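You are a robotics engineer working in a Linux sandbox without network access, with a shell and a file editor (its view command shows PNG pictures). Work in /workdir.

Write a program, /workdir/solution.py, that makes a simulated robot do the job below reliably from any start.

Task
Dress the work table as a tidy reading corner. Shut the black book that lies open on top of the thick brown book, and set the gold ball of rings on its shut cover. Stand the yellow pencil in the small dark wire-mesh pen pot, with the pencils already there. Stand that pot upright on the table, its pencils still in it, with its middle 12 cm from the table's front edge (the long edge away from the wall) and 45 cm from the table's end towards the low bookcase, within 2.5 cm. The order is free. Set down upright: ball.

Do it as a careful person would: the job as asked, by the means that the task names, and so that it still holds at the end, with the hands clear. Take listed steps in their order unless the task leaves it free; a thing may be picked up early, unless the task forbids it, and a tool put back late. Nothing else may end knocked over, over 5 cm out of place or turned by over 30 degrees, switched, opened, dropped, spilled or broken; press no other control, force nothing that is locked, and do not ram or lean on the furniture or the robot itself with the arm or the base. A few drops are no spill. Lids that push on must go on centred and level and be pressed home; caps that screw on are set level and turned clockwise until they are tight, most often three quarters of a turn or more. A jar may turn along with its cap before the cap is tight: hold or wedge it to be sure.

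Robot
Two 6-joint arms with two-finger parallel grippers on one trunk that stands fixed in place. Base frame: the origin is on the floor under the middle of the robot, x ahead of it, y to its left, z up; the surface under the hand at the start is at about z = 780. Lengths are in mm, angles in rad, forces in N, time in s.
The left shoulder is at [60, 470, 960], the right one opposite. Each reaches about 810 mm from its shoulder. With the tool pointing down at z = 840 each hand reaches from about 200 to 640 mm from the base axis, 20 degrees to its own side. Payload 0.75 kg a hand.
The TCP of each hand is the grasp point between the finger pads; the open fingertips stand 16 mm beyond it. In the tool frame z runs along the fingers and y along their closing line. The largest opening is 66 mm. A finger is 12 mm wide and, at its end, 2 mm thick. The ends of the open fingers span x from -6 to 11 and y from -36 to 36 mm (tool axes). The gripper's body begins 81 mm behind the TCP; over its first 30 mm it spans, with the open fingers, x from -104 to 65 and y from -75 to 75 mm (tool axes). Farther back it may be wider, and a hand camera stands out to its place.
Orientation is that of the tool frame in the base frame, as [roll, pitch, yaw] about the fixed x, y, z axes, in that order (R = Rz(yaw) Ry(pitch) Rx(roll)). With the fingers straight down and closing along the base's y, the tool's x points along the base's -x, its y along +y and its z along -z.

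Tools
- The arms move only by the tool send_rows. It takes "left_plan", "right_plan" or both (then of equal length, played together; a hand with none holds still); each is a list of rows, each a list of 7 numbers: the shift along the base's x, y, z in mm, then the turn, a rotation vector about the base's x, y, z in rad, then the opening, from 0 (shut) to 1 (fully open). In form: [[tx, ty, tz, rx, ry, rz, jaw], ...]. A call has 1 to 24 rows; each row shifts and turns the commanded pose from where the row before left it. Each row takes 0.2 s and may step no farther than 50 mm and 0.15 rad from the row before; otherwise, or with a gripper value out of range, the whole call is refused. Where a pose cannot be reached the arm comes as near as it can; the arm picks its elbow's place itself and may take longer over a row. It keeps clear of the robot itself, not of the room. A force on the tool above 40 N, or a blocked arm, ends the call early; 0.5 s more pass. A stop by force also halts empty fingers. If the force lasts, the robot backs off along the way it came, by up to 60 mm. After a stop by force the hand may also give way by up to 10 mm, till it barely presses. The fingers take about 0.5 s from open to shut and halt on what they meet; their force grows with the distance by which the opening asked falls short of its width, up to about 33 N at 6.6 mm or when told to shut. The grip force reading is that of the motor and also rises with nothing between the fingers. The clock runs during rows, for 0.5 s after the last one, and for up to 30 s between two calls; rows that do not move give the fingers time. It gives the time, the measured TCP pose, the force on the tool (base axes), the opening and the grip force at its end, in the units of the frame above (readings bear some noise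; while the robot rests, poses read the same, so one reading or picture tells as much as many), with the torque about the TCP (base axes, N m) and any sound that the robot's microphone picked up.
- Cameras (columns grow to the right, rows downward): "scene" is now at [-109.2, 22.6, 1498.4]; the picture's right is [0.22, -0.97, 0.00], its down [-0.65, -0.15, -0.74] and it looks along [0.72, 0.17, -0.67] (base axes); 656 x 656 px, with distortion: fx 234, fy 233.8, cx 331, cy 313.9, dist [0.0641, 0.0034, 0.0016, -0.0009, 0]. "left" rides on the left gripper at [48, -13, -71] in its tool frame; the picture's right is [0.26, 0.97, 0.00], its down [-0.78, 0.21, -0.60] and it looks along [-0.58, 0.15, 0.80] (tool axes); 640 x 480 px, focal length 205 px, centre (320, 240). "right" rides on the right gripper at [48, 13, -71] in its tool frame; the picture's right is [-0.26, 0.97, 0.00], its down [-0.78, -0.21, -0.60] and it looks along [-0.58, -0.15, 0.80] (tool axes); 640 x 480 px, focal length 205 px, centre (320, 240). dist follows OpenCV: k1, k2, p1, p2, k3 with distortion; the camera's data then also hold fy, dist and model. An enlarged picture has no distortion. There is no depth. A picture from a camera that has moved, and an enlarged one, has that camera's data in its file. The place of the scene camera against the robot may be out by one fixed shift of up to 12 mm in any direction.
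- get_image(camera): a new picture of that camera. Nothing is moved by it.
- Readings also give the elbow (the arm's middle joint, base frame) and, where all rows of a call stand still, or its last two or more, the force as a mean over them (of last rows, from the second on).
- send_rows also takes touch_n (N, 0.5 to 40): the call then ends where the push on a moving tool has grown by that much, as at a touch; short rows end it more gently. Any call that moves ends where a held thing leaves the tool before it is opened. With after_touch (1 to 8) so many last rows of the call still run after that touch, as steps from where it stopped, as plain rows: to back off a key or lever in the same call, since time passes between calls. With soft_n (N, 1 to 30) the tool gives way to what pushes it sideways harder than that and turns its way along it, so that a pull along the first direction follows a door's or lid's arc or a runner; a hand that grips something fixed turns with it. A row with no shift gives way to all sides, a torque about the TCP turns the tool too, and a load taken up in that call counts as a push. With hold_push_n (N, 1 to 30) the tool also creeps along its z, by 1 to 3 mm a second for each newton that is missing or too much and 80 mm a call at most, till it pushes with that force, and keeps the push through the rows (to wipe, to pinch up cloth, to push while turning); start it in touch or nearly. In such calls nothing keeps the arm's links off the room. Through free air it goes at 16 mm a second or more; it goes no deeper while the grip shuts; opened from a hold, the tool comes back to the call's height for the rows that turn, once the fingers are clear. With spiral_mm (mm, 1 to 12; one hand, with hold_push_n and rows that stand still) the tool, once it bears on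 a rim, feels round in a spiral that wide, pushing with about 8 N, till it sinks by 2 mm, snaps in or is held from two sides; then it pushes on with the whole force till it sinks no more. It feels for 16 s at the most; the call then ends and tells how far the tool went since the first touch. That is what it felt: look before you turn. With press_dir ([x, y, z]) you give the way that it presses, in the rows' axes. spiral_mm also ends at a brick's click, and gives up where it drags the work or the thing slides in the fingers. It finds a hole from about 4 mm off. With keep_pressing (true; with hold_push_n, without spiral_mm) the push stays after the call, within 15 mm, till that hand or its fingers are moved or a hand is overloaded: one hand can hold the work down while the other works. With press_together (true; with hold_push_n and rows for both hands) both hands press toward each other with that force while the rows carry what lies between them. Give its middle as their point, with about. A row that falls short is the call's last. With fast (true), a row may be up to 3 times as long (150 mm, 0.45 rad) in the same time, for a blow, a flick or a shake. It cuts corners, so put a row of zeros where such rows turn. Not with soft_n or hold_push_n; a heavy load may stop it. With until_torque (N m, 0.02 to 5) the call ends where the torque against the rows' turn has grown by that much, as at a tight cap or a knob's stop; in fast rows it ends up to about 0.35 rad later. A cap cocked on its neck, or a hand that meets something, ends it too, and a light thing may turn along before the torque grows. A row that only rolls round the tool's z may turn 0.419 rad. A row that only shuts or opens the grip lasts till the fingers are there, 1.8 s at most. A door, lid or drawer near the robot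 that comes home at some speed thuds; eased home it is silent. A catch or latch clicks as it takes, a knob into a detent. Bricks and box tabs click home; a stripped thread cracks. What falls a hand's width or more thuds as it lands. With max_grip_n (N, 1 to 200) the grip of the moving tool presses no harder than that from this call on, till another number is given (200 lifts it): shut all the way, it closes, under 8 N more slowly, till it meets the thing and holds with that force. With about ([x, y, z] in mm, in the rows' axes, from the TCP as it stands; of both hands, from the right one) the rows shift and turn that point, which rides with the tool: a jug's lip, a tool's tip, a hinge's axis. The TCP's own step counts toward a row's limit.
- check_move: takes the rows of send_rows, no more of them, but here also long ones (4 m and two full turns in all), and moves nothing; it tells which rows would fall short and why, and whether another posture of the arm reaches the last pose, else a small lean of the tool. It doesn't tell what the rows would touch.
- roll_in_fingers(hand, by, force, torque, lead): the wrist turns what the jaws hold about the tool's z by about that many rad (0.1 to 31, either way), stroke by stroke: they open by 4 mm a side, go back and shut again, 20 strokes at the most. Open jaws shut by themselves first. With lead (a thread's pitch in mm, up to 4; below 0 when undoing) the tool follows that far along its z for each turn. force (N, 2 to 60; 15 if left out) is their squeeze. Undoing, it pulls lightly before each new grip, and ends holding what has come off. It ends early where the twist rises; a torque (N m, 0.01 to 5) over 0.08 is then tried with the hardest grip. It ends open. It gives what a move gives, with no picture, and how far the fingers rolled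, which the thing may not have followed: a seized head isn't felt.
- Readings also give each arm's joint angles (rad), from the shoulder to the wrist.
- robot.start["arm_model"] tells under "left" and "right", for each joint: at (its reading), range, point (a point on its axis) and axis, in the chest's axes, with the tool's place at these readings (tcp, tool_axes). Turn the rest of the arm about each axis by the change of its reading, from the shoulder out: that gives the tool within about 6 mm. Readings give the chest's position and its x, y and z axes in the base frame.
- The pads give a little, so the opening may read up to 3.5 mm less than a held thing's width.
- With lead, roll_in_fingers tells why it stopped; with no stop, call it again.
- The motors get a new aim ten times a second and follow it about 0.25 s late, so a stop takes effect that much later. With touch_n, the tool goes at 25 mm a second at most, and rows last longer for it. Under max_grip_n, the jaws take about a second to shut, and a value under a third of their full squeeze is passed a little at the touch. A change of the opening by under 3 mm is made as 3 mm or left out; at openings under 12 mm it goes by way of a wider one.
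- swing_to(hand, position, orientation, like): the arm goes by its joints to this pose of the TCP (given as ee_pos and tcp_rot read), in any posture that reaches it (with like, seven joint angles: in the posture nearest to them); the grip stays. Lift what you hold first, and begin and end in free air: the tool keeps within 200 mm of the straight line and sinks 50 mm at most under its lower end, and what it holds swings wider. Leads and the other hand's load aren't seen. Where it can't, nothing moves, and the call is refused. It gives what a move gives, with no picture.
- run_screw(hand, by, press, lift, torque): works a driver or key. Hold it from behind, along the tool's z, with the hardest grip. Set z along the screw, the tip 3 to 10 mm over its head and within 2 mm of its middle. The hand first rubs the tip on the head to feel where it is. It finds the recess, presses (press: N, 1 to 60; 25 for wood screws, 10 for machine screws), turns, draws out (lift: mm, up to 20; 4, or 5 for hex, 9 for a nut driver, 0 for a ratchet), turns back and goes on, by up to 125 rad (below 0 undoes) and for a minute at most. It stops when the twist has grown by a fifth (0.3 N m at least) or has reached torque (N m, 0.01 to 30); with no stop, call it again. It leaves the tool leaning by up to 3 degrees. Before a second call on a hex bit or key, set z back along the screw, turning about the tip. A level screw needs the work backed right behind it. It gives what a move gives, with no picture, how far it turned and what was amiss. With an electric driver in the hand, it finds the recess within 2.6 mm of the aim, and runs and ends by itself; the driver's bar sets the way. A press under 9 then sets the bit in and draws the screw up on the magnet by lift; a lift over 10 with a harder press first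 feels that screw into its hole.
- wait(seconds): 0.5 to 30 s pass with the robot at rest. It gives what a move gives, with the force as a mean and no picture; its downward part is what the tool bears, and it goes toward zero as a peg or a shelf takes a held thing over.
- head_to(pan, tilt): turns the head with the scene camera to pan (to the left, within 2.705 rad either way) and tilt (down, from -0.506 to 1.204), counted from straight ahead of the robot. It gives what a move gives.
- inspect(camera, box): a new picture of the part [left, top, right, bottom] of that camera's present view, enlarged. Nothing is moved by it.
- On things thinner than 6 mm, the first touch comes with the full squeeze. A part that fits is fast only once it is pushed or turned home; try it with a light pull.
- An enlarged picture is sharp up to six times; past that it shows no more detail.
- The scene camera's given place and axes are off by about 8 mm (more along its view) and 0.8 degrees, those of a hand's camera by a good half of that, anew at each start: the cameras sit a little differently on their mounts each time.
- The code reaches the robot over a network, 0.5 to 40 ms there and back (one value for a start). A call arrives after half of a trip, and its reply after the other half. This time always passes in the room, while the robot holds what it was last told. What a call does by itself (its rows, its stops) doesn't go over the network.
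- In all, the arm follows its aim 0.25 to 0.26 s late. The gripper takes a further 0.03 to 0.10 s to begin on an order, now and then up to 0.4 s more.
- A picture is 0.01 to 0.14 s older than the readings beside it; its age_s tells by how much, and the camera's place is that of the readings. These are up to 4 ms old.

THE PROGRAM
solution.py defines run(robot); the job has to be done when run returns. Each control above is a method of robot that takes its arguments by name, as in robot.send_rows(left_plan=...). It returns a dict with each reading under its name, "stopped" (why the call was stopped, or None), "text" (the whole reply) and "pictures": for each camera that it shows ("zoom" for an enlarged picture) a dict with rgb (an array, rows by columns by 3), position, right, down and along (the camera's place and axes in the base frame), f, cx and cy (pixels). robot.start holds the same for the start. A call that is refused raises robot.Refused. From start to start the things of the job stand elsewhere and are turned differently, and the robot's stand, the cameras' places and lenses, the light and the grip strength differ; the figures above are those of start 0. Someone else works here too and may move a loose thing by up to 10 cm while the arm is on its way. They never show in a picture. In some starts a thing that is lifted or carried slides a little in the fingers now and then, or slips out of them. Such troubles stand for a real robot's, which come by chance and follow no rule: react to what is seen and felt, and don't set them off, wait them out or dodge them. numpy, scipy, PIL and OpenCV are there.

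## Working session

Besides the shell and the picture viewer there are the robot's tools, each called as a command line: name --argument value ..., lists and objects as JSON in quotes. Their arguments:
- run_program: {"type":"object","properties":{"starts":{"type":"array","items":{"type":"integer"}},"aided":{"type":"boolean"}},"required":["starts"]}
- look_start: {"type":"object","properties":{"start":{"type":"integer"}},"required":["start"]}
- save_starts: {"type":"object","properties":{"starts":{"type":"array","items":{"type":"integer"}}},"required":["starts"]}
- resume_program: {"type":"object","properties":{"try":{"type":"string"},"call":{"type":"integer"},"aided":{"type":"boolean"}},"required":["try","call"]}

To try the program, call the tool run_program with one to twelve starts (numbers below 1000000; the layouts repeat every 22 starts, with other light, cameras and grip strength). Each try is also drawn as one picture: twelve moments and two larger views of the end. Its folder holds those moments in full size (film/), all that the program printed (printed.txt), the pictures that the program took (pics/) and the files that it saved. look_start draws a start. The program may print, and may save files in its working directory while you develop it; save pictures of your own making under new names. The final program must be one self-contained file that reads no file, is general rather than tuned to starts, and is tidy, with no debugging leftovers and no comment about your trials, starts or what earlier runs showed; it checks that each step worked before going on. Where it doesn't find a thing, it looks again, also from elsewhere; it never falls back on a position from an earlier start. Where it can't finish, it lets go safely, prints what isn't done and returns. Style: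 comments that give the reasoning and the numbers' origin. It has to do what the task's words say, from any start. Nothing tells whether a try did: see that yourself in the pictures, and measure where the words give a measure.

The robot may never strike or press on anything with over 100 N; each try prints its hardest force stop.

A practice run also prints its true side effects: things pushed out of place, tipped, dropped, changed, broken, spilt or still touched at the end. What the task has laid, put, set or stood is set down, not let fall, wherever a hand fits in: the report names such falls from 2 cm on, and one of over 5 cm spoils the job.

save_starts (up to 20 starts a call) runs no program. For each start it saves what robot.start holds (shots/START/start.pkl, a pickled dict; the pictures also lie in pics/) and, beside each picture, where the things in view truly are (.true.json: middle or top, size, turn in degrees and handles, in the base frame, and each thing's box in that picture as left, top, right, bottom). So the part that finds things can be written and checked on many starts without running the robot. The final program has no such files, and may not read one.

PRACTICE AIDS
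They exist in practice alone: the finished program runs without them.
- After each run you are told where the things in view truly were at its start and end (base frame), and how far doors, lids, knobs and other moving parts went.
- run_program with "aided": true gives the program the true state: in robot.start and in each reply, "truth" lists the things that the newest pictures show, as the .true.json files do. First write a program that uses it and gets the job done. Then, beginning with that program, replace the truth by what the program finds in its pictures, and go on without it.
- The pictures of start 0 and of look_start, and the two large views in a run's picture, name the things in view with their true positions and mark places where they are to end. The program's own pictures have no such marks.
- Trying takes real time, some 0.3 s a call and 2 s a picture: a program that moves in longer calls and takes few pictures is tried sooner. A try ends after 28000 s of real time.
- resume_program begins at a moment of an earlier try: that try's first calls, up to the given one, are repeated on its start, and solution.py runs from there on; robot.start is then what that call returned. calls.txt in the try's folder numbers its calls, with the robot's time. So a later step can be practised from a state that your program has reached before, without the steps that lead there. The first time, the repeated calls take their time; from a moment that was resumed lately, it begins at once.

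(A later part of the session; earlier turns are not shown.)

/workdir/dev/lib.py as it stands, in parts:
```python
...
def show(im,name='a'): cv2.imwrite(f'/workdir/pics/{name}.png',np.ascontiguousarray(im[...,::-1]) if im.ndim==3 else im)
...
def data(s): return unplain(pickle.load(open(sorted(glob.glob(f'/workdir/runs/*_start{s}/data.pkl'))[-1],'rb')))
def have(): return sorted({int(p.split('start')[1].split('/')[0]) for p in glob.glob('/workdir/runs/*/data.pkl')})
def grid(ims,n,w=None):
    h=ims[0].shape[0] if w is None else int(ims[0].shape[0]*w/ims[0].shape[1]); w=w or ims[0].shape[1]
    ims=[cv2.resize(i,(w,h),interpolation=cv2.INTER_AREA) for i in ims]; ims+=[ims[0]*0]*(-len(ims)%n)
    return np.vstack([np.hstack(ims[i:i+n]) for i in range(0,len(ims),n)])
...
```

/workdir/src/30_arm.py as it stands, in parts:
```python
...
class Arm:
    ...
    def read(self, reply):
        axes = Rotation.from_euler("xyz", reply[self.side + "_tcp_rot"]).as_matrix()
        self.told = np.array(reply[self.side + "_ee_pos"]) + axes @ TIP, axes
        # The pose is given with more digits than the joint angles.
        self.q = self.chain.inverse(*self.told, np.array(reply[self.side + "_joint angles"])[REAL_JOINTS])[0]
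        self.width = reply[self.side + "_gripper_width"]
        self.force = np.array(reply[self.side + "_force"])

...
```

```bash
cd /workdir && cat src/30_arm.py; cat mk; cat dev/log.py; cat dev/t2.py; cat dev/lib.py
```

```text
# ---------------------------------------------------------------- the arms

# All hand poses below are those of the "tip": the point midway between the fingers' ends, with
# the tool's axes. The ends span x from -6 to 11 and stand 16 beyond the TCP.
TIP = np.array([2.5, 0.0, 16.0])
WIDEST = 66.0
# One finger's outline as its camera sees it, from the back over the end to the pad's far edge:
# (x, distance behind the pad, z), triangulated from pictures at several openings.
FINGER_OUTLINE = np.array([[[9.35, 8.9, -20], [5, 1.4, 0]], [[5, 0, 0], [-5, 0, 0]], [[-5, 0, 0], [-9, 0, -28]]])
REAL_JOINTS = [0, 1, 3, 4, 5, 6]  # the third of the seven that are listed never moves
LEVER = np.array([1, 1, 1, 200, 200, 200.0])  # weighs turns against shifts by the hand's length


class Chain:
    """The kinematics of one arm, for single postures or arrays of them."""

    def __init__(self, start, side):
        model = start["arm_model"][side]
        chest = np.array(start["chest position"])
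        self.zero = np.array(model["at"])[REAL_JOINTS]
        self.range = np.array(model["range"])[REAL_JOINTS]
        self.points = np.array(model["point"])[REAL_JOINTS] + chest
        self.lines = unit(np.array(model["axis"])[REAL_JOINTS])
        self.axes = Rotation.from_matrix(np.array(model["tool_axes"]).T).as_matrix()
        self.tip = np.array(model["tcp"]) + chest + self.axes @ TIP
        self.shoulder = self.points[1]

    def forward(self, q):
        """The tip's place and axes, and the Jacobian."""
        spin, shift = np.broadcast_to(np.eye(3), q.shape[:-1] + (3, 3)), np.zeros(q.shape[:-1] + (3,))
        lines, points = [], []
        for joint, (line, point) in enumerate(zip(self.lines, self.points)):
            lines.append(spin @ line)
            points.append(spin @ point + shift)
            spin = spin @ turn((q[..., joint, None] - self.zero[joint]) * line)
            shift = points[-1] - spin @ point
        place = spin @ self.tip + shift
        lines, points = np.stack(lines, -2), np.stack(points, -2)
        jacobian = np.concatenate([np.cross(lines, place[..., None, :] - points), lines], -1)
        return place, spin @ self.axes, np.swapaxes(jacobian, -1, -2)

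    def inverse(self, place, axes, q):
        """The posture next to q that gives this pose, and how far it stays off."""
        q = np.array(np.broadcast_to(q, place.shape[:-1] + (6,)))
        for _ in range(40):
            at, frame, jacobian = self.forward(q)
            error = np.concatenate([place - at, turn_vector(axes @ np.swapaxes(frame, -1, -2))], -1) * LEVER
            if abs(error).max() < 0.02:
                break
            weighted = np.swapaxes(jacobian, -1, -2) * LEVER
            damped = weighted @ np.swapaxes(weighted, -1, -2) + 25 * np.eye(6)
            step = np.linalg.solve(damped, weighted @ error[..., None])[..., 0]
            q += step / np.maximum(1, abs(step).max(-1, keepdims=True) / 0.4)
        return q, norm(error)

    def posture(self, place, axes):
        """The elbow-up posture with the wrist bent down that gives this pose, and how far it stays off."""
        pan = self.lines[0, 2]
        out = place - 200 * axes[..., 2] - self.shoulder
        bearing = np.arctan2(out[..., 1], out[..., 0])
        roll = np.arctan2(-axes[..., 1, 0], -axes[..., 0, 0]) - bearing
        roll = (roll + np.pi) % (2 * np.pi) - np.pi
        one = np.ones_like(bearing)
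        guess = np.stack([pan * bearing, 0 * one, 1.4 * one, 0 * one, 1.3 * one, -pan * roll], -1)
        q, miss = self.inverse(place, axes, guess)
        q[..., 5] = (q[..., 5] + np.pi) % (2 * np.pi) - np.pi
        return q, miss

    def slack(self, q, miss):
        """How far a posture is from any joint's end, a stretched elbow or a straight wrist."""
        ends = np.minimum(q - self.range[:, 0], self.range[:, 1] - q).min(-1)
        return np.where(miss < 0.5, np.minimum(ends, np.minimum(q[..., 2] - 0.45, q[..., 4] - 0.15)), -1.0)


class Arm:
    """Moves one hand to true poses. What the readings get wrong is modelled as an offset of each
    joint and a shift of the whole arm, which every sighting of the table brings up to date."""

    def __init__(self, robot, side):
        self.robot, self.side = robot, side
        self.chain = Chain(robot.start, side)
        self.error = np.zeros(9)
        self.doubt = np.diag([0.04] * 6 + [12.0] * 3) ** 2
        self.opening = WIDEST
        self.read(robot.start)
        self.play, self.lead = np.zeros(6), np.zeros(6)
        self.q_sighted = self.q
        camera = View(robot.start["pictures"][side])
        self.told_mount = (camera.place - self.told[0]) @ self.told[1], self.told[1].T @ camera.axes
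        self.mount = self.told_mount

    def read(self, reply):
        axes = Rotation.from_euler("xyz", reply[self.side + "_tcp_rot"]).as_matrix()
        self.told = np.array(reply[self.side + "_ee_pos"]) + axes @ TIP, axes
        # The pose is given with more digits than the joint angles.
        self.q = self.chain.inverse(*self.told, np.array(reply[self.side + "_joint angles"])[REAL_JOINTS])[0]
        self.width = reply[self.side + "_gripper_width"]
        self.force = np.array(reply[self.side + "_force"])

    def true_pose(self, q, error):
        place, axes, _ = self.chain.forward(q + error[:6])
        return place + error[6:], axes

    @property
    def pose(self):
        return self.true_pose(self.q, self.error)

    def posture(self, place, axes):
        """Joint readings for true poses, and their slack (negative if out of reach)."""
        q, miss = self.chain.posture(place - self.error[6:], axes)
        q = q - self.error[:6]
        return q, self.chain.slack(q, miss)

    def posture_near(self, pose, q):
        q, miss = self.chain.inverse(pose[0] - self.error[6:], pose[1], q + self.error[:6])
        q = q - self.error[:6]
        if miss > 1 or np.any(q < self.chain.range[:, 0]) or np.any(q > self.chain.range[:, 1]):
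            raise Failed(f"the {self.side} arm can't reach {pose[0].round()}")
        return q

    # ---- moving

    def send(self, aims, **options):
        """Plays a row from each aim, a pose as the arm itself reckons it, to the next."""
        rows = [[*map(float, (b[0] - b[1] @ TIP) - (a[0] - a[1] @ TIP)), *map(float, turn_vector(b[1] @ a[1].T)),
                 float(self.opening / WIDEST)] for a, b in zip(aims, aims[1:])]
        for first in range(0, len(rows), 24):
            reply = self.robot.send_rows(**{self.side + "_plan": rows[first:first + 24]}, **options)
            self.read(reply)
            if reply["stopped"]:
                self.lead = np.zeros(6)
                raise Failed(f"the {self.side} arm was stopped: {reply['stopped']}")

    def drive(self, postures, pace):
        """Goes through postures, `pace` mm and 1/250 of that in rad to a row at most. Friction
        keeps each joint behind its aim, so a joint that turns back has its aim sent across first."""
        last, aims = self.q, [self.chain.forward(self.q + self.lead)[:2]]
        for q in postures:
            self.lead = np.clip(self.lead + self.play * (q - last) / 0.003, -self.play / 2, self.play / 2)
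            start, aim, last = aims[-1], self.chain.forward(q + self.lead)[:2], q
            count = int(apart(start, aim) / pace) + 1
            aims += [between(start, aim, (k + 1) / count) for k in range(count)]
        self.send(aims)

    def follow(self, poses, pace=20.0):
        """Goes straight from one true pose to the next."""
        postures, last = [self.q], self.pose
        for pose in poses:
            count = int(apart(last, pose) / (0.9 * pace)) + 1
            for k in range(count):
                postures.append(self.posture_near(between(last, pose, (k + 1) / count), postures[-1]))
            last = pose
        self.drive(postures[1:], pace)

    def swing(self, pose, pace=30.0):
        """Goes by the joints to a true pose; both ends are high above the things."""
        q, slack = self.posture(*pose)
        if slack < 0:
            raise Failed(f"the {self.side} arm can't reach {pose[0].round()}")
        postures = np.linspace(self.q, q, int(abs(q - self.q).max() / 0.1) + 2)
        places, axes, _ = self.chain.forward(postures)
        # A path by the joints sags in the middle; keep it at least as high as its lower end.
        places[:, 2] = np.maximum(places[:, 2], places[[0, -1], 2].min())
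        self.drive(self.chain.inverse(places, axes, postures)[0][1:], pace)

    def settle(self, pose, within=1.0, tries=8):
        """Corrects till the tip is within so many mm, and the hand as many degrees, of a pose."""
        weights = np.array([1, 1, 1, 57, 57, 57.0])
        owed = np.zeros(3)
        for _ in range(tries):
            place, axes, jacobian = self.chain.forward(self.q + self.error[:6])
            missing = np.concatenate([pose[0] - place - self.error[6:], turn_vector(pose[1] @ axes.T)]) * weights
            if max(norm(missing[:3]), norm(missing[3:])) < within:
                return True
            if norm(owed) > 15:
                break  # more than friction is in the way
            jacobian = jacobian * weights[:, None]
            cost = np.full(6, 10.0)
            for _ in range(2):
                step = np.linalg.solve(jacobian.T @ jacobian + np.diag(cost ** 2), jacobian.T @ missing)
                # Small amounts are left to the joints that needn't turn back for them.
                cost = np.where((step * self.lead < 0) & (abs(step) < self.play / 4), 6000 * self.play, cost)
            before, turning = self.q, step * self.lead < 0
            self.drive([before + step], 12.0)
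            short = before + step - self.q
            owed += jacobian[:3] @ short
            # A joint that stuck has not crossed its play yet; one that ran on has less than thought.
            stuck = (short * step > 0.7 * step * step) & (abs(step) > 0.0015)
            self.lead -= stuck * np.sign(step) * self.play / 8
            self.play = np.maximum(self.play + turning * np.minimum(short * np.sign(step) + 0.001, 0), 0.002)
            self.lead = np.clip(self.lead, -self.play / 2, self.play / 2)
        return False

    def rest(self, rows=2, **options):
        self.send([self.told] * (rows + 1), **options)

    def open_to(self, opening, **options):
        self.opening = opening
        self.rest(3, **options)

    def feel_play(self):
        """Rocks all joints to and fro, in free air, to measure their play."""
        rock = np.array([1, -1, 1, 1, 1, 1]) * 0.07
        self.play, self.lead = np.zeros(6), np.zeros(6)
        self.drive([self.q + rock], 20.0)
        before = self.q
        self.drive([self.q - rock], 20.0)
        # It varies with the load, and too little does less harm than too much.
        self.play = 0.7 * np.clip(abs(rock) - abs(self.q - before), 0.003, 0.05)
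        self.lead = -np.sign(rock) * self.play / 2

    # ---- seeing

    def posture_of(self, view):
        """The joint readings at which a picture was taken, from the camera pose that came with it."""
        axes = view.axes @ self.told_mount[1].T
        return self.chain.inverse(view.place - axes @ self.told_mount[0], axes, self.q)[0]

    def put_camera(self, view, q, error):
        place, axes = self.true_pose(q, error)
        view.place, view.axes = place + axes @ self.mount[0], axes @ self.mount[1]
        return view

    def picture(self):
        return View(self.robot.get_image(camera=self.side)["pictures"][self.side])

    def enlarged(self, middle, half):
        """The part of the camera's view within `half` pixels up and down from a pixel."""
        half = np.array([half * 4 / 3, half])
        middle = np.clip(middle, half, [640, 480] - half)
        box = [int(v) for v in (*(middle - half), *(middle + half))]
        return View(self.robot.inspect(camera=self.side, box=box)["pictures"]["zoom"])

    def zoom(self, point, radius):
        """An enlarged picture, with its true pose, of all within `radius` of a point."""
        whole = self.put_camera(View(self.robot.start["pictures"][self.side]), self.q, self.error)
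        depth = max((point - whole.place) @ whole.axes[:, 2], 30.0)
        view = self.enlarged(whole.project(point), min(whole.f * radius / depth, 240))
        return self.put_camera(view, self.posture_of(view), self.error)

    def sight(self, table):
        """Finds the hand's true pose from the grain. Gives the view, and the matches in it."""
        self.rest()
        view = self.picture()
        q = self.posture_of(view)
        # Play in the joints changes the error by some tenths of a degree after any move, and
        # their sag by about a degree for each rad travelled.
        drift = 0.006 + 0.015 * abs(q - self.q_sighted).max()
        doubt = self.doubt + np.diag([drift] * 6 + [0.5] * 3) ** 2
        spread = np.linalg.cholesky(doubt)
        # The patches tolerate about 4 degrees of twist; the first sighting may be off by 10.
        for twist in (0.0, 0.08, -0.08, 0.16, -0.16):
            self.put_camera(view, q, self.error)
            view.axes = yaw(twist) @ view.axes
            try:
                for reach in (55, 10, 4):
                    pixels, points = table.match(view, reach)

                    def misfit(x):
                        self.put_camera(view, q, self.error + spread @ x)
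                        return np.concatenate([(view.on_plane(pixels) - points)[:, :2].ravel() / 0.7, x])

                    fit = least_squares(misfit, np.zeros(9), loss="soft_l1")
                    residue = misfit(fit.x)[:-9]
            except Failed:
                continue
            if np.median(abs(residue)) < 1.5 and norm(fit.x) < 12:
                self.error = self.error + spread @ fit.x
                self.doubt = spread @ np.linalg.inv(fit.jac.T @ fit.jac + 0.1 * np.eye(9)) @ spread.T
                self.q_sighted = q
                return view, pixels, points
        raise Failed(f"the {self.side} hand can't find itself over the table")

    def find_fingers(self):
        """Measures where the camera sits relative to the fingers, from their outlines at two
        openings: the mount is out by up to 10 mm, more than the fine grips allow."""
        shots = []
        for opening in (36.0, WIDEST):
            self.open_to(opening)
            view = self.enlarged([320, 220], 90)
            view.place, view.axes = self.told_mount
            sides = np.repeat([-1, 1], 30)[:, None]
            points, directions = outline_points(np.concatenate(
                [FINGER_OUTLINE * [1, s, 1] + [0, s * self.width / 2, 0] for s in (-1, 1)]), 10)
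            outward = view.across(points, directions)[1] * sides
            # The fingers are darker than all but few things behind them.
            shots.append((view, points, outward, np.minimum(view.rgb.max(-1), 140)))
        shifts = lattice(*[np.arange(-18, 18.1, 1.0)] * 3)
        score = sum(rise(blur(light, 3))(view.project(points - shifts[:, None]), 4 * outward).mean(1)
                    for view, points, outward, light in shots)
        x = np.concatenate([shifts[score.argmax()], np.zeros(3)])

        def pixels_of(x, view, points):
            view.place, view.axes = self.told_mount[0] + x[:3], turn(x[3:]) @ self.told_mount[1]
            return view.project(points)

        for reach in (8, 3):
            edges = [snap(rise(blur(light, 0.8)), pixels_of(x, view, points), outward, reach)
                     for view, points, outward, light in shots]

            def misfit(x):
                parts = [((pixels_of(x, view, points) - found) * outward).sum(1)[strength > 8]
                         for (view, points, outward, _), (found, strength) in zip(shots, edges)]
                return np.concatenate(parts + [x[3:] / 0.003])  # its turn is within half a degree

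            fit = least_squares(misfit, x, loss="soft_l1", x_scale=[1, 1, 1, 0.01, 0.01, 0.01])
            x = fit.x
        if np.sum(abs(fit.fun[:-3]) < 2) < 75:
            raise Failed(f"the {self.side} hand's fingers can't be made out")
        self.mount = self.told_mount[0] + x[:3], turn(x[3:]) @ self.told_mount[1]
#!/bin/sh
cd /workdir; if [ -n "$1" ]; then cat src/*.py dev/log.py dev/$1.py > solution.py; else cat src/*.py > solution.py; fi; python dev/check.py


import pickle
class Log:
    def __init__(s,robot): s._r=robot; s.start=robot.start; s.Refused=robot.Refused; s.L=[('start',{},robot.start)]
    def __getattr__(s,n):
        def f(**k):
            r=getattr(s._r,n)(**k); s.L.append((n,k,r)); return r
        return f
    def note(s,name,x): s.L.append(('note',name,x))
    def save(s): pickle.dump(s.L,open('log.pkl','wb'))
np.set_printoptions(precision=1,suppress=True,linewidth=170)
np.set_printoptions(precision=1,suppress=True,linewidth=170)
def plain(x): return dict(x.__dict__,VIEW=1) if isinstance(x,View) else {k:plain(v) for k,v in x.items()} if isinstance(x,dict) else [plain(v) for v in x] if isinstance(x,(list,tuple)) else x
def run(robot):
    robot=Log(robot)
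    try: go(robot)
    finally: robot.save()
def go(robot):
    T={}
    for t in robot.start['truth']:
        if t['name']!='pencil' or t['tilt']<20: T[t['name']]=t
    C=lambda n:np.array(T[n]['centre'])
    L,R=Arm(robot,'left'),Arm(robot,'right')
    for a,s in((L,1),(R,-1)): a.swing((np.array([290.,s*500,1100]),TOOL_DOWN))
    head=Head(robot); views=head.sweep(); table=GrainMap(views); S=[]; out=''
    for a,s in((L,1),(R,-1)):
        a.find_fingers(); S.append(a.sight(table))
        a.swing((np.array([400.,s*250-50,1060]),TOOL_DOWN)); a.feel_play(); out+=f'{(a.play*1000).round()} '
        S.append(a.sight(table))
        a.swing((np.array([290.,s*500,1100]),TOOL_DOWN))
    head.level(S); table=GrainMap([head.posed(v) for v in views])
    D=dict(sweep=views,truth=T)
    D['book']=head.zoom(np.array(T['cover of marsh and meadowsweet']['pivot']),210)
    D['pot']=head.zoom(C('pen pot'),110); D['pencil']=head.zoom(C('pencil'),120); D['ball']=head.zoom(C('ring ball ornament'),75)
    D['corner']=L.sight(table)[0]
    def look(a,P,Rr,what,rad):
        pose=(P,Rr); a.swing((P+[0,0,50],Rr)); a.follow([pose]); e=norm(a.pose[0]-P); n=len(robot.L); ok=a.settle(pose); n=len(robot.L)-n
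        nonlocal out; out+=f'{e:.0f}/{n}{"" if ok else "F"} '
        v=a.sight(table)[0]; z=a.zoom(what,rad); a.follow([(P+[0,0,50],Rr)]); return v,z
    D['hpot']=[look(L,C('pen pot')+[-50,60,140],yaw(-.7)@turn([0,-.45,0])@TOOL_DOWN,C('pen pot'),100)]
    D['hpencil']=[look(L,C('pencil')+[-70,50,150],yaw(-.6)@turn([0,-.2,0])@TOOL_DOWN,C('pencil'),120)]
    L.swing((np.array([290.,500,1100]),TOOL_DOWN))
    b=C('ring ball ornament'); D['hball']=[]
    for az in (0.2,1.4):
        D['hball'].append(look(R,b*[1,1,0]+[0,0,970]-heading(az)*20,yaw(az)@TOOL_DOWN,b,65))
    D['mount']=(L.mount,R.mount)
    pickle.dump(plain(D),open('data.pkl','wb')); print(out)
import glob,pickle,time,sys
for _f in sorted(glob.glob('/workdir/src/*.py')): exec(compile(open(_f).read(),_f,'exec'))
np.set_printoptions(precision=1,suppress=True,linewidth=190)
def load(d): return pickle.load(open(f'/workdir/runs/{d}/log.pkl','rb'))
def show(im,name='a'): cv2.imwrite(f'/workdir/pics/{name}.png',np.ascontiguousarray(im[...,::-1]) if im.ndim==3 else im)
def unplain(x):
    if isinstance(x,dict) and 'VIEW' in x:
        v=View.__new__(View); v.__dict__.update(x); return v
    return {k:unplain(v) for k,v in x.items()} if isinstance(x,dict) else [unplain(v) for v in x] if isinstance(x,list) else x
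def data(s): return unplain(pickle.load(open(sorted(glob.glob(f'/workdir/runs/*_start{s}/data.pkl'))[-1],'rb')))
def have(): return sorted({int(p.split('start')[1].split('/')[0]) for p in glob.glob('/workdir/runs/*/data.pkl')})
def grid(ims,n,w=None):
    h=ims[0].shape[0] if w is None else int(ims[0].shape[0]*w/ims[0].shape[1]); w=w or ims[0].shape[1]
    ims=[cv2.resize(i,(w,h),interpolation=cv2.INTER_AREA) for i in ims]; ims+=[ims[0]*0]*(-len(ims)%n)
    return np.vstack([np.hstack(ims[i:i+n]) for i in range(0,len(ims),n)])
def dots(v,P,col=(255,0,0),im=None,r=1):
    im=v.rgb.copy() if im is None else im
    for u in v.project(np.asarray(P,float).reshape(-1,3)):
        if abs(u).max()<5000: cv2.circle(im,(int(round(u[0])),int(round(u[1]))),r,col,-1)
    return im
```

```bash
cd /workdir && cat src/40_things.py src/45_ball.py
```

```text
# ---------------------------------------------------------------- finding the things

def off_wood(rgb, sigma=1.0):
    """The tones of a picture less those of the wood in it, which takes out light and colour cast."""
    tone = tones(rgb, sigma)
    warm = (tone[..., 0] + tone[..., 1] > 0.15) & (tone[..., 1] < 0.45) & (tone[..., 2] > 4.3)
    usual = [0.18, 0.21, 5.1]
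    return tone - (np.median(tone[warm], axis=0) if warm.mean() > 0.05 else usual).astype(np.float32)


def ramp(values, low, high):
    return np.clip((values - low) / (high - low), 0, 1).astype(np.float32)


def on_map(view, image, height):
    """An image of the view's size as a map of the level plane at `height`."""
    points = np.concatenate([MAP_XY, np.full(MAP_SHAPE + (1,), height, np.float32)], -1)
    return sample(image, view.project(points))


def find_corner(view):
    """The table's front left corner, and the directions towards the wall and towards that end."""
    tone = off_wood(view.rgb, 2.0)
    # The floor beside the table is greyer and darker; the cloth, at the end, is yellower.
    top = ramp(tone[..., 0] + tone[..., 1], -0.15, 0.1) + ramp(tone[..., 2], -0.4, 0.2)
    along, inward = np.linspace(20, 420, 30), np.linspace(15, 220, 20)
    edge = np.concatenate([np.outer(along, [0, -1, 0]), np.outer(inward, [1, 0, 0])])
    inside = np.repeat([[1.0, 0, 0], [0, -1.0, 0]], [len(along), len(inward)], axis=0)

    def placed(x, points):
        return points @ np.swapaxes(yaw(x[..., 2]), -1, -2) + (x * [1, 1, 0] + TABLE_Z * UP)[..., None, :]

    def score(x):
        pixels = np.array([view.project(placed(x, edge + d * inside)) for d in (-12, -5, 5, 12)])
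        values = sample(top, pixels)
        steps = np.clip(values[2:].min(0) - values[:2].max(0), -0.3, 0.3) * view.shows(pixels).all(0)
        return steps.mean(1) / 0.3

    tried = lattice(np.arange(130, 420, 4), np.arange(380, 800, 4), [0.0])
    x, contrast = climb(score, tried[score(tried).argmax()], [4, 4, 0.02], 2)
    x, share = fit_edges([view], lambda x, *_, **__: (placed(x, edge), np.cross(UP, inside), True),
                         x, [10, 10, 0.03], (6, 3))
    if contrast < 0.3 or share < 0.5:
        raise Failed("the table's corner is not in view")
    return np.array([x[0], x[1], TABLE_Z]), heading(x[2]), heading(x[2] + np.pi / 2)


class Book:
    """The black book: the middle of its hinge, the heading from there to the pages' far edge,
    and how far the cover is open. The sizes are measured in pictures of it."""

    LENGTH, WIDTH, BOARD, TOP = 221.0, 136.0, 2.5, 839.0
    PAGE = (107.0, 132.0, 836.5)  # half its length, its far edge, its height

    def __init__(self, x):
        self.x = np.array(x, float)
        self.hinge = np.array([x[0], x[1], self.TOP])
        self.out, self.side, self.angle = heading(x[2]), heading(x[2] + np.pi / 2), x[3]
        self.middle = self.hinge + self.out * (self.WIDTH / 2 - 4)

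    def radial(self, angle):
        return np.multiply.outer(np.cos(angle), self.out) + np.multiply.outer(np.sin(angle), UP)

    def cover_corners(self):
        """Those of its inner face."""
        half, far = self.side * self.LENGTH / 2, self.radial(self.angle) * self.WIDTH
        inward = self.radial(self.angle - np.pi / 2) * self.BOARD
        return self.hinge + inward + np.array([-half, far - half, far + half, half])

    def page_corners(self):
        half, far = self.side * self.PAGE[0], self.out * self.PAGE[1]
        return self.hinge + np.array([-half, far - half, far + half, half]) + (self.PAGE[2] - self.TOP) * UP

    def outline(self):
        cover, page = self.cover_corners(), self.page_corners()
        return outline_points([(cover[k], cover[(k + 1) % 4]) for k in range(4)]
                              + [(page[k], page[k + 1]) for k in range(3)], 16)


def whiteness(view):
    """Paper has a third more blue than the wood, and is less than half as warm."""
    tone = off_wood(view.rgb)
    return ramp(tone[..., 2] - tone[..., 1], 0.05, 0.2) * ramp(-tone[..., 0] - tone[..., 1], 0.1, 0.2)


def guess_open_book(views):
    """The largest white patch, turned in the two ways that put the print on its pages."""
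    white = np.max([on_map(view, whiteness(view), Book.TOP) for view in views], axis=0) > 0.5
    patch = cv2.morphologyEx(white.astype(np.uint8), cv2.MORPH_CLOSE, disc(2))
    contours = cv2.findContours(patch, cv2.RETR_EXTERNAL, cv2.CHAIN_APPROX_SIMPLE)[0]
    patch = cv2.drawContours(patch, contours, -1, 1, -1)
    patch = cv2.morphologyEx(patch, cv2.MORPH_OPEN, disc(45))  # takes out the index cards
    count, labels, stats, _ = cv2.connectedComponentsWithStats(patch)
    if count < 2 or stats[1:, 4].max() < 35000:
        raise Failed("no open book is in view")
    patch = (labels == 1 + stats[1:, 4].argmax()).astype(np.uint8)
    middle, _, degrees = cv2.minAreaRect(np.argwhere(patch).astype(np.float32))
    ink = cv2.morphologyEx(mosaic(views, Book.TOP)[0][..., 1], cv2.MORPH_BLACKHAT, disc(4)) > 25
    marks = np.argwhere(ink & (cv2.erode(patch, disc(15)) > 0))
    if len(marks) < 30:
        raise Failed("the book's pages can't be told from its cover")
    towards = np.append(np.median(marks, axis=0) - middle, 0)
    return [Book([*map_points(middle)[:2], outward, np.pi])
            for outward in np.radians(degrees) + np.arange(4) * np.pi / 2 if heading(outward) @ towards >= 0]


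def fit_open_book(view, guesses, scale_doubt=1e-6):
    """Fits the open book's outline. Gives the book, and by how much the map has to be scaled."""
    white = rise(blur(whiteness(view), 3))

    def contrast(x):
        book = Book(x)
        pixels, normals = view.across(*book.outline())
        normals *= np.sign(((view.project(book.hinge) - pixels) * normals).sum(1, keepdims=True))
        return np.delete(white(pixels, 6 * normals), np.s_[48:64]).mean()  # all but the hinge

    def score(tried):
        return np.array([contrast(x) for x in tried])

    def model(x, *_, **__):
        points, directions = Book(x[:4]).outline()
        return MAP_PIVOT + (points - MAP_PIVOT) / x[4], directions, True

    fits = []
    for guess in guesses:
        shifts = lattice(np.arange(-30, 31, 6), [-8, 0, 8], [0], np.radians(np.arange(140, 186, 5)))
        shifts[:, :3] = shifts[:, :3] @ yaw(guess.x[2]).T
        tried = guess.x * [1, 1, 1, 0] + shifts
        x = climb(score, tried[score(tried).argmax()], [4, 4, 0.02, 0.05], 2)[0]
        # The side of the block of pages may pass for a part of the page.
        fits += [fit_edges([view], model, [*(x[:2] + shift * guess.out[:2]), *x[2:], 1.0],
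                           [20, 20, 0.1, 0.2, scale_doubt], (5, 3, 2)) for shift in (-6, 0, 6)]
    x, share = max(fits, key=lambda fit: fit[1])
    if share < 0.6:
        raise Failed("the open book's outline can't be made out")
    return Book(x[:4]), x[4]


class Pot:
    """The pen pot: the middle of its foot, and the two ends of each pencil that stands in it."""

    RADIUS, HEIGHT, FLOOR = 38.5, 98.0, 3.0  # to the middle of the rim's wire; it is 80 across

    def __init__(self, foot, pencils):
        self.foot, self.pencils = foot, pencils


def leaning(foot, x):
    """The ends of pencils in the pot at `foot` that reach from the foot of its wall at one
    heading over its rim at another."""
    low = foot + 32 * heading(x[..., 0]) + 6 * UP
    return low, low + 2 * Pencil.HALF * unit(foot + 32 * heading(x[..., 1]) + Pot.HEIGHT * UP - low)


def find_leaning(views, paints, foot):
    """The ends of the pencil of some paint in the pot, and how much of it shows that paint."""
    paints = [blur(paint, 2 * view.f / norm(foot - view.place)) for view, paint in zip(views, paints)]
    shares = np.linspace(0.14, 0.9, 40)[:, None]

    def seen(x):
        low, high = leaning(foot, x)
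        pixels = [view.project(low[:, None] + shares * (high - low)[:, None]) for view in views]
        lengths = [norm(p[:, -1] - p[:, 0]) * norm(foot - view.place) / view.f for view, p in zip(views, pixels)]
        return np.array([sample(paint, p).mean(1) for paint, p in zip(paints, pixels)]), np.array(lengths)

    def score(x):
        paint, lengths = seen(x)
        # A pencil slides until it lies nearly right across the pot.
        return ((paint - 0.1) * lengths).mean(0) - 15 * (1 + np.cos(x[:, 1] - x[:, 0]))

    tried = lattice(*[np.arange(0, 2 * np.pi, 0.1)] * 2)
    x = climb(score, tried[score(tried).argmax()], [0.05, 0.05], 1)[0]
    return np.array(leaning(foot, x)), seen(x[None])[0].mean()


def pot_score(view, sigma):
    """Gives a score for feet of the pot: a grey wire circle above a dark grey disc."""
    tone = off_wood(view.rgb, sigma)
    grey = ramp(-tone[..., 0] - tone[..., 1], 0.05, 0.3)
    dark = ramp(-tone[..., 2], 0.4, 0.9)
    out = ring(1.0, 40)[0]
    wire = blur(grey * (0.5 + 0.5 * dark), sigma)
    floor = blur(grey * dark, sigma)

    def score(feet):
        def at(image, radius, height):
            return sample(image, view.project(feet[:, None] + radius * out + height * UP))

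        rim = at(wire, Pot.RADIUS, Pot.HEIGHT - 2) - at(wire, Pot.RADIUS + 7, Pot.HEIGHT - 2)
        foot = at(floor, Pot.RADIUS - 6, 3) - at(floor, Pot.RADIUS + 7, 3)
        return np.sqrt(np.maximum(rim.mean(1), 0) * np.maximum(foot.mean(1), 0))

    return score


def find_pot(views):
    best = 0.0, None, None
    for view in views:
        feet = map_points(lattice(np.arange(0, MAP_SHAPE[0], 5), np.arange(0, MAP_SHAPE[1], 5)))
        feet = feet[view.shows(view.project(feet)) & view.shows(view.project(feet + Pot.HEIGHT * UP))]
        if len(feet):
            foot = feet[pot_score(view, 1.5)(feet).argmax()]
            foot, value = climb(pot_score(view, 0.7), foot, [3, 3, 0])
            best = max(best, (value, foot, view), key=lambda found: found[0])
    value, foot, view = best
    if value < 0.25:
        raise Failed("the pen pot is not in view")
    tone = off_wood(view.rgb)
    paints = ramp(tone[..., 0], 0.3, 0.7), ramp(-tone[..., 1], 0.45, 0.7)  # red and blue
    return Pot(foot, np.array([find_leaning([view], [paint], foot)[0] for paint in paints]))


class Pencil:
    """The yellow pencil: its middle, and the direction of its point."""

    HALF, RADIUS = 86.0, 4.0

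    def __init__(self, middle, direction):
        self.middle, self.direction = middle, direction


def pencil_cues(view):
    """Its paint is yellower than the wood, and less red than wood or cloth even where it glints."""
    tone = off_wood(view.rgb, 0.7)
    paint = ramp(-tone[..., 0], 0.02, 0.1) + ramp(tone[..., 1], 0.1, 0.6)
    paint *= ramp(tone[..., 0], -0.35, -0.22) * ramp(tone[..., 2], -0.9, -0.5)  # neither green nor dark
    rubber = ramp(tone[..., 0], 0.05, 0.2) * ramp(-tone[..., 1], -0.1, 0.05)
    return paint, rubber


def pencil_score(view):
    """Gives a score for the pencil's middles and directions, about 1 where it is. From the middle,
    paint runs from -62 to 70 with ferrule and bare wood beyond, and the rubber sits at -81."""
    paint, rubber = [blur(cue, 1.0) for cue in pencil_cues(view)]
    along = np.concatenate([np.linspace(-60, 68, 33), [-68, 76, -81]])[:, None]

    def score(middles, directions):
        points = middles[:, None] + along * directions[:, None]
        aside = unit(np.cross(directions[:, None], points - view.place))
        on, left, right = [sum(sample(paint, view.project(points + (d + e) * aside)) for e in (-2, 2)) / 2
                           for d in (0, -9, 9)]
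        ridge = np.maximum(on - (left + right) / 2 - abs(left - right) / 4, -0.2)
        return (0.5 * ridge[:, :-3].mean(1) - 0.04 * ridge[:, -3:-1].sum(1)
                + 0.15 * sample(rubber, view.project(points[:, -1])))

    return score


def find_pencil(views):
    """The yellow pencil where it lies on the table."""
    height, best = TABLE_Z + Pencil.RADIUS, (0.0, None)
    for view in views:
        paint = on_map(view, pencil_cues(view)[0], height)
        narrow = (cv2.morphologyEx(paint, cv2.MORPH_TOPHAT, disc(7)) > 0.55).astype(np.uint8)
        lines = cv2.HoughLinesP(narrow, 1, np.pi / 180, 45, minLineLength=50, maxLineGap=4)
        if lines is None:
            continue
        ends = map_points(lines.reshape(-1, 2, 2)[:200, :, ::-1], height)
        tried = np.array([[*((a + b) / 2 + slide * unit(b - a))[:2], azimuth(sign * (b - a))]
                          for a, b in ends for sign in (-1, 1) for slide in range(-48, 49, 4)])
        score = pencil_score(view)

        def placed(x):
            return x * [1, 1, 0] + height * UP, heading(x[..., 2])

        x, value = climb(lambda x: score(*placed(x)), tried[score(*placed(tried)).argmax()], [3, 3, 0.04])
        best = max(best, (value, Pencil(*placed(x))), key=lambda found: found[0])
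    if best[0] < 0.3:
        raise Failed("the yellow pencil is not in view on the table")
    return best[1]


class Ball:
    """The ball of rings, as measured in pictures: five bands round one middle. In its own axes,
    x runs through the two pins and y is the normal of the dark outer ring, on which it stands.
    The second ring is riveted to that one; the other three swivel on the pins."""

    RADII = np.array([48.0, 46.75, 45.2, 43.65, 42.7])
    BAND = 9.3
    RIVETED = unit([-0.879, 0.469, 0.088])
    SPREAD = np.radians([84.0, -62.0, 24.0])  # the swivel rings' angles while nothing has turned them
    UPRIGHT = unit([0.410, 0.0, 0.912])  # standing upright, the pins slope by 24.2 degrees
    STANDS = 48.5  # the height of its middle when it stands

    def __init__(self, middle, axes, swivels):
        self.middle, self.axes, self.swivels = middle, axes, swivels
        own = [[0, 1, 0], self.RIVETED] + [[0, np.cos(angle), np.sin(angle)] for angle in swivels]
        self.normals = np.array(own) @ axes.T
        self.up = axes @ self.UPRIGHT
        self.tilt = np.arccos(np.clip(self.up[2], -1, 1))

    def moved(self, old, new):
        """Where it is after the hand that holds it has gone from one pose to another."""
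        spin = new[1] @ old[1].T
        return Ball(new[0] + spin @ (self.middle - old[0]), spin @ self.axes, self.swivels)

    def edges(self, count):
        points, directions = band_edges(self.normals, self.RADII[:len(self.normals)], count)
        return self.middle + points.reshape(-1, 3), directions.reshape(-1, 3)

    def gap(self, points, without):
        """The distance of points from all its bands but one."""
        points = points - self.middle
        heights = points @ np.delete(self.normals, without, 0).T
        radii = np.sqrt(np.maximum((points ** 2).sum(-1, keepdims=True) - heights ** 2, 0))
        return np.hypot(np.maximum(abs(heights) - self.BAND / 2, 0), radii - np.delete(self.RADII, without)).min(-1)

    def in_sight(self, points, eye):
        """Which points no band hides from the eye."""
        rays, eye = unit(points - eye), eye - self.middle
        reach, clear = norm(points - self.middle - eye), True
        for normal, radius in zip(self.normals, self.RADII):
            slope, height = rays @ normal, eye @ normal
            a, b, c = 1 - slope ** 2, rays @ eye - slope * height, eye @ eye - height ** 2 - radius ** 2
            root = np.sqrt(np.maximum(b * b - a * c, 0))
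            for hit in ((-b - root) / a, (-b + root) / a):
                clear &= ~((root > 0) & (abs(height + hit * slope) < self.BAND / 2 + 0.5) & (hit < reach - 1.5))
        return clear


def band_edges(normals, radii, count):
    """Points on both edges of bands round the origin, and the edges' directions: (band, point, 3)."""
    out = ring(1.0, count)[0] @ frames_round(normals)
    middles, half = out * np.reshape(radii, (-1, 1, 1)), normals[:, None] * Ball.BAND / 2
    return np.concatenate([middles - half, middles + half], 1), np.tile(np.cross(normals[:, None], out), (1, 2, 1))


def gold_score(view):
    """Gives a score for the ball's middles: brass up to its outline and none beyond. The brass is
    yellower or darker than the wood, but neither grey nor as yellow as cards and cloth."""
    red, yellow, light = np.moveaxis(off_wood(view.rgb, 0.7), -1, 0)
    gold = (ramp(yellow - 0.25 * light, 0.12, 0.2) * ramp(yellow, -0.1, -0.04) * ramp(-yellow, -0.8, -0.55)
            * ramp(red, -0.15, -0.08))
    gold = blur(cv2.morphologyEx(gold, cv2.MORPH_OPEN, disc(1)), 2)
    out = ring(1.0, 36)[0]

    def score(middles):
        around = out @ frames_round(unit(middles - view.place))
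        return sum(weight * sample(gold, view.project(middles[:, None] + radius * around)).mean(1)
                   for radius, weight in ((20, 0.2), (32, 0.3), (39, 0.3), (44, 0.3), (49, -1), (52, -1), (58, -0.5)))

    return score


def spot_ball(views, height):
    """Where the ball's middle is, if it is at about this height."""
    best = 0.0, None
    for view in views:
        middles = map_points(lattice(np.arange(0, 600, 8), np.arange(0, MAP_SHAPE[1], 8)), height)
        middles = middles[view.shows(view.project(middles))]
        if len(middles):
            score = gold_score(view)
            middle, value = climb(score, middles[score(middles).argmax()], [4, 4, 0], 2)
            best = max(best, (value, middle), key=lambda found: found[0])
    if best[0] < 0.12:
        raise Failed("the ball is not in view")
    return best[1]


def ridge_field(view, middle, sharpness):
    """Edges that stand out from their neighbours within some mm. Near the ball's outline any band
    would find edges of its own direction otherwise."""
    scale = view.f / ((middle - view.place) @ view.axes[:, 2])
    field = edge_field(view.rgb, max(0.3 * scale, 1.0))
    field /= norm(field)[..., None] + 0.02
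    return blur(field, sharpness * scale) - blur(field, 3.5 * sharpness * scale), scale


def ring_votes(view, middle, normals):
    """How well a band with each of the normals fits a view, for each ring's radius, once the
    middle is shifted across the view to where the best bands fit best; and that shift."""
    field, scale = ridge_field(view, middle, 0.7)

    def outlines(radius):
        points, directions = band_edges(normals, radius, 28)
        return [part.astype(np.float32) for part in view.across(middle + points, directions)]

    def votes(outline, shift):
        return edge_strength(field, outline[0] + shift, outline[1]).mean(1)

    outline = outlines(46.5)
    shifts = lattice(*[np.arange(-2, 2.1, 1.0) * scale] * 2).astype(np.float32)
    shift = max(shifts, key=lambda shift: np.sort(votes(outline, shift))[-10:].sum())
    return np.array([votes(outlines(radius), shift) for radius in Ball.RADII]), view.axes[:, :2] @ shift / scale


def guess_ball(views, middle, count):
    """The likeliest turns of the ball's two fixed rings, and how far each view has them shifted."""
    heights = (np.arange(2500) + 0.5) / 2500  # normals 3 degrees apart, on a golden spiral
    normals = turn(np.arange(2500)[:, None] * 2.39996 * UP)[..., 0] * np.sqrt(1 - heights ** 2)[:, None]
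    normals[:, 2] = heights
    votes, shifts = zip(*[ring_votes(view, middle, normals) for view in views])
    votes = np.tile(np.mean(votes, axis=0), 2)
    pins = np.concatenate([normals, -normals])
    nearest = cKDTree(pins)
    # Each way of the pins has a fan of normals, 3 degrees apart, for the rings that hold them.
    fan = ring(1.0, 120)[0] @ frames_round(pins)
    frames = np.stack(np.broadcast_arrays(pins[:, None], fan, np.cross(pins[:, None], fan)), -1)
    fan_votes = votes[:, nearest.query(fan)[1]]
    total = fan_votes[0] + votes[1, nearest.query(frames @ Ball.RIVETED)[1]]
    # Four rings meet at the pins: the four best of the fan that lie 9 degrees apart.
    rest = fan_votes.max(0)[:, :60]
    for _ in range(4):
        total += 0.7 * rest.max(1, keepdims=True)
        rest = np.where(abs((np.arange(60) - rest.argmax(1)[:, None] + 30) % 60 - 30) < 3, -1, rest)
    balls = []
    for index in np.argsort(-total, axis=None)[:3000]:
        axes = frames[divmod(index, 120)]
        if len(balls) < count and all(np.sum(axes * ball.axes) < 1 + 2 * np.cos(0.15) for ball in balls):
            balls.append(Ball(middle, axes, []))
    return balls, np.array(shifts)


def fit_ball(views, ball, shifts, reaches):
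    """Fits the ball's edges; each view may be shifted by a millimetre or two. Gives the ball,
    the views' shifts and the share of the edges that were found."""
    def parts(x):
        return Ball(x[:3], turn(x[3:6]) @ ball.axes, x[6:6 + len(ball.swivels)]), x[-3 * len(views):].reshape(-1, 3)

    def model(x, view, sight=True):
        guess, shift = parts(x)[0], parts(x)[1][views.index(view)]
        points, directions = guess.edges(60)
        return points + shift, directions, sight and guess.in_sight(points, view.place - shift)

    x = np.concatenate([ball.middle, np.zeros(3), ball.swivels, np.ravel(shifts)])
    x, share = fit_edges(views, model, x, [6.0] * 3 + [0.1] * (3 + len(ball.swivels)) + [1.0] * 3 * len(views), reaches)
    return *parts(x), share


def with_swivels(views, fields, ball, shifts):
    """Adds the swivel rings, each at the angle at which a band of its radius fits best."""
    angles = np.radians(np.arange(0, 180, 1.0))
    fan = Ball(ball.middle, ball.axes, angles).normals[2:]
    swivels = []
    for radius in Ball.RADII[2:]:
        points, directions = band_edges(fan, radius, 60)
        known, votes = Ball(ball.middle, ball.axes, swivels), 0
        for view, field, shift in zip(views, fields, shifts):
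            clear = known.in_sight(ball.middle + points, view.place - shift)
            strength = edge_strength(field, *view.across(ball.middle + shift + points, directions))
            votes += ((strength - 0.02) * clear).mean(1)
        swivels.append(angles[votes.argmax()])
    return Ball(ball.middle, ball.axes, np.array(swivels))


def find_ball(views, middle):
    """The ball's whole pose from several views, given its middle within about 2 cm; and the
    share of its edges that were found, which is over 0.7 for the right pose and under 0.65 else."""
    scores = [gold_score(view) for view in views]
    middle = climb(lambda middles: sum(score(middles) for score in scores), middle, [6, 6, 6], 3)[0]
    guesses, first_shifts = guess_ball(views, middle, 8)
    fields = [ridge_field(view, middle, 0.3)[0] for view in views]
    fits = []
    for guess in guesses:
        ball, shifts, _ = fit_ball(views, guess, first_shifts, (2.5, 1.5, 1.0))
        fits.append(fit_ball(views, with_swivels(views, fields, ball, shifts), shifts, (1.5, 1.0)))
    # A ring seen on edge fits any radius, so the rings' even spread gets a hearing of its own.
    ball, shifts, _ = max(fits, key=lambda fit: fit[2])
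    fits.append(fit_ball(views, Ball(ball.middle, ball.axes, Ball.SPREAD), shifts, (1.5, 1.0)))
    return max(fits, key=lambda fit: fit[2])[::2]
```

View /workdir/start0/pics/000_scene.png

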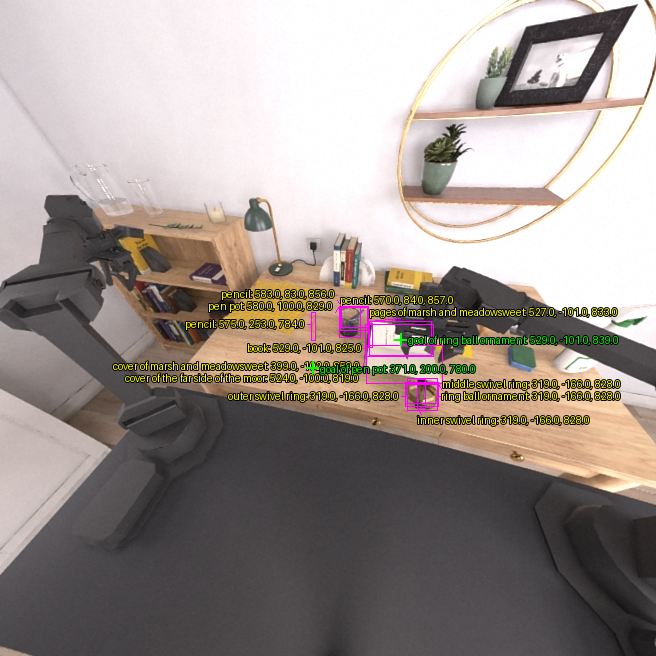

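```bash
cd /workdir && cat > dev/q.py <<'E'
exec(open('/workdir/dev/lib.py').read())
D=data(5)
for k,t in D['truth'].items(): print(k,{a:b for a,b in t.items() if a!='name'})
ims=[data(s)['book'].rgb for s in have()]
show(grid(ims,4,400))
E
python dev/q.py; ls runs; cat dev/p3.py; cat dev/check.py
```

```text
pencil {'centre': [537.0, 259.0, 786.0], 'size': [172.0, 8.0, 8.0], 'yaw': 55.0, 'tilt': 7, 'foot_top_z': [779.0, 792.0]}
pen pot {'centre': [530.0, 100.0, 829.0], 'size': [80.0, 80.0, 98.0], 'yaw': -90.0, 'tilt': 0, 'foot_top_z': [780.0, 878.0]}
cover of marsh and meadowsweet {'centre': [348.0, -101.0, 852.0], 'handles': [[281.0, -101.0, 865.0]], 'moves': 'turns', 'axis': [0.0, -1.0, 0.0], 'pivot': [415.0, -101.0, 839.0], 'now': 169.5, 'shut_open': [0.0, 185.0]}
ring ball ornament {'centre': [277.0, -237.0, 829.0], 'size': [90.0, 63.0, 97.0], 'yaw': 129.0, 'tilt': 17, 'foot_top_z': [766.0, 891.0]}
book {'centre': [479.0, -101.0, 825.0], 'size': [221.0, 144.0, 9.0], 'yaw': -90.0, 'tilt': 0, 'foot_top_z': [820.0, 829.0]}
work table top {'top': [616.0, -50.0, 780.0], 'size': [1384.0, 816.0], 'yaw': -90.0}
inner swivel ring {'centre': [277.0, -237.0, 829.0], 'moves': 'turns', 'axis': [-0.03, 0.75, 0.66], 'pivot': [277.0, -237.0, 829.0], 'now': 0.4, 'shut_open': [0.0, 360.0]}
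middle swivel ring {'centre': [277.0, -237.0, 829.0], 'moves': 'turns', 'axis': [-0.03, 0.75, 0.66], 'pivot': [277.0, -237.0, 829.0], 'now': 0.0, 'shut_open': [0.0, 360.0]}
outer swivel ring {'centre': [277.0, -237.0, 829.0], 'moves': 'turns', 'axis': [-0.03, 0.75, 0.66], 'pivot': [277.0, -237.0, 829.0], 'now': 0.4, 'shut_open': [0.0, 360.0]}
pages of marsh and meadowsweet {'centre': [477.0, -101.0, 833.0], 'handles': [[547.0, -101.0, 833.0]], 'moves': 'turns', 'axis': [0.0, -1.0, 0.0], 'pivot': [407.0, -101.0, 829.0], 'now': -0.0, 'shut_open': [0.0, 180.0]}
cover of the far side of the moor {'centre': [474.0, -100.0, 819.0], 'handles': [[548.0, -100.0, 819.0]], 'moves': 'turns', 'axis': [0.0, -1.0, 0.0], 'pivot': [400.0, -100.0, 820.0], 'now': -0.0, 'shut_open': [0.0, 185.0]}
pages of the far side of the moor {'centre': [468.0, -100.0, 809.0], 'handles': [[544.0, -100.0, 808.0]], 'moves': 'turns', 'axis': [0.0, -1.0, 0.0], 'pivot': [392.0, -100.0, 800.0], 'now': -0.0, 'shut_open': [0.0, 180.0]}
loan card {'centre': [530.0, -310.0, 781.0], 'size': [127.0, 76.0, 2.0], 'yaw': -96.0, 'tilt': 0, 'foot_top_z': [780.0, 782.0]}
003_start10
004_start10
005_start10
005_start19
005_start3
006_start14
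007_start19
007_start2
008_start0
008_start2
008_start3
009_start0
010_start12
010_start16
010_start19
010_start2
010_start3
010_start5
exec(open('/workdir/dev/lib.py').read())
B={s:(unplain(V),Ball(*b)) for s,(V,b) in pickle.load(open('dev/balls.pkl','rb')).items()}
for s in (3,5,12,19,0):
  V,t=B[s]
  for W in (V,V[:2],V[::2]):
    t0=time.time(); sc=[gold_score(v) for v in W]; m=climb(lambda x:sum(f(x) for f in sc),t.middle+[5,-7,8],[6,6,6],3)[0]
    b=find_ball(W,t.middle+[5,-7,8])[0]
    print('|',s,m-t.middle,'rot err %.1f'%np.degrees(norm(turn_vector(b.axes@t.axes.T))),((np.degrees(b.swivels-t.swivels)+90)%180-90).round(),'%.0fs'%(time.time()-t0))
import ast,builtins,sys,symtable
src=open('/workdir/solution.py').read(); g={}; exec(compile(src,'solution.py','exec'),g); assert 'run' in g
def walk(t):
    for s in t.get_symbols():
        if s.is_global() and s.is_referenced() and s.get_name() not in g and not hasattr(builtins,s.get_name()): print('UNDEFINED',s.get_name(),'in',t.get_name())
    for c in t.get_children(): walk(c)
walk(symtable.symtable(src,'s','exec')); print('ok',src.count('\n'),'lines')
```

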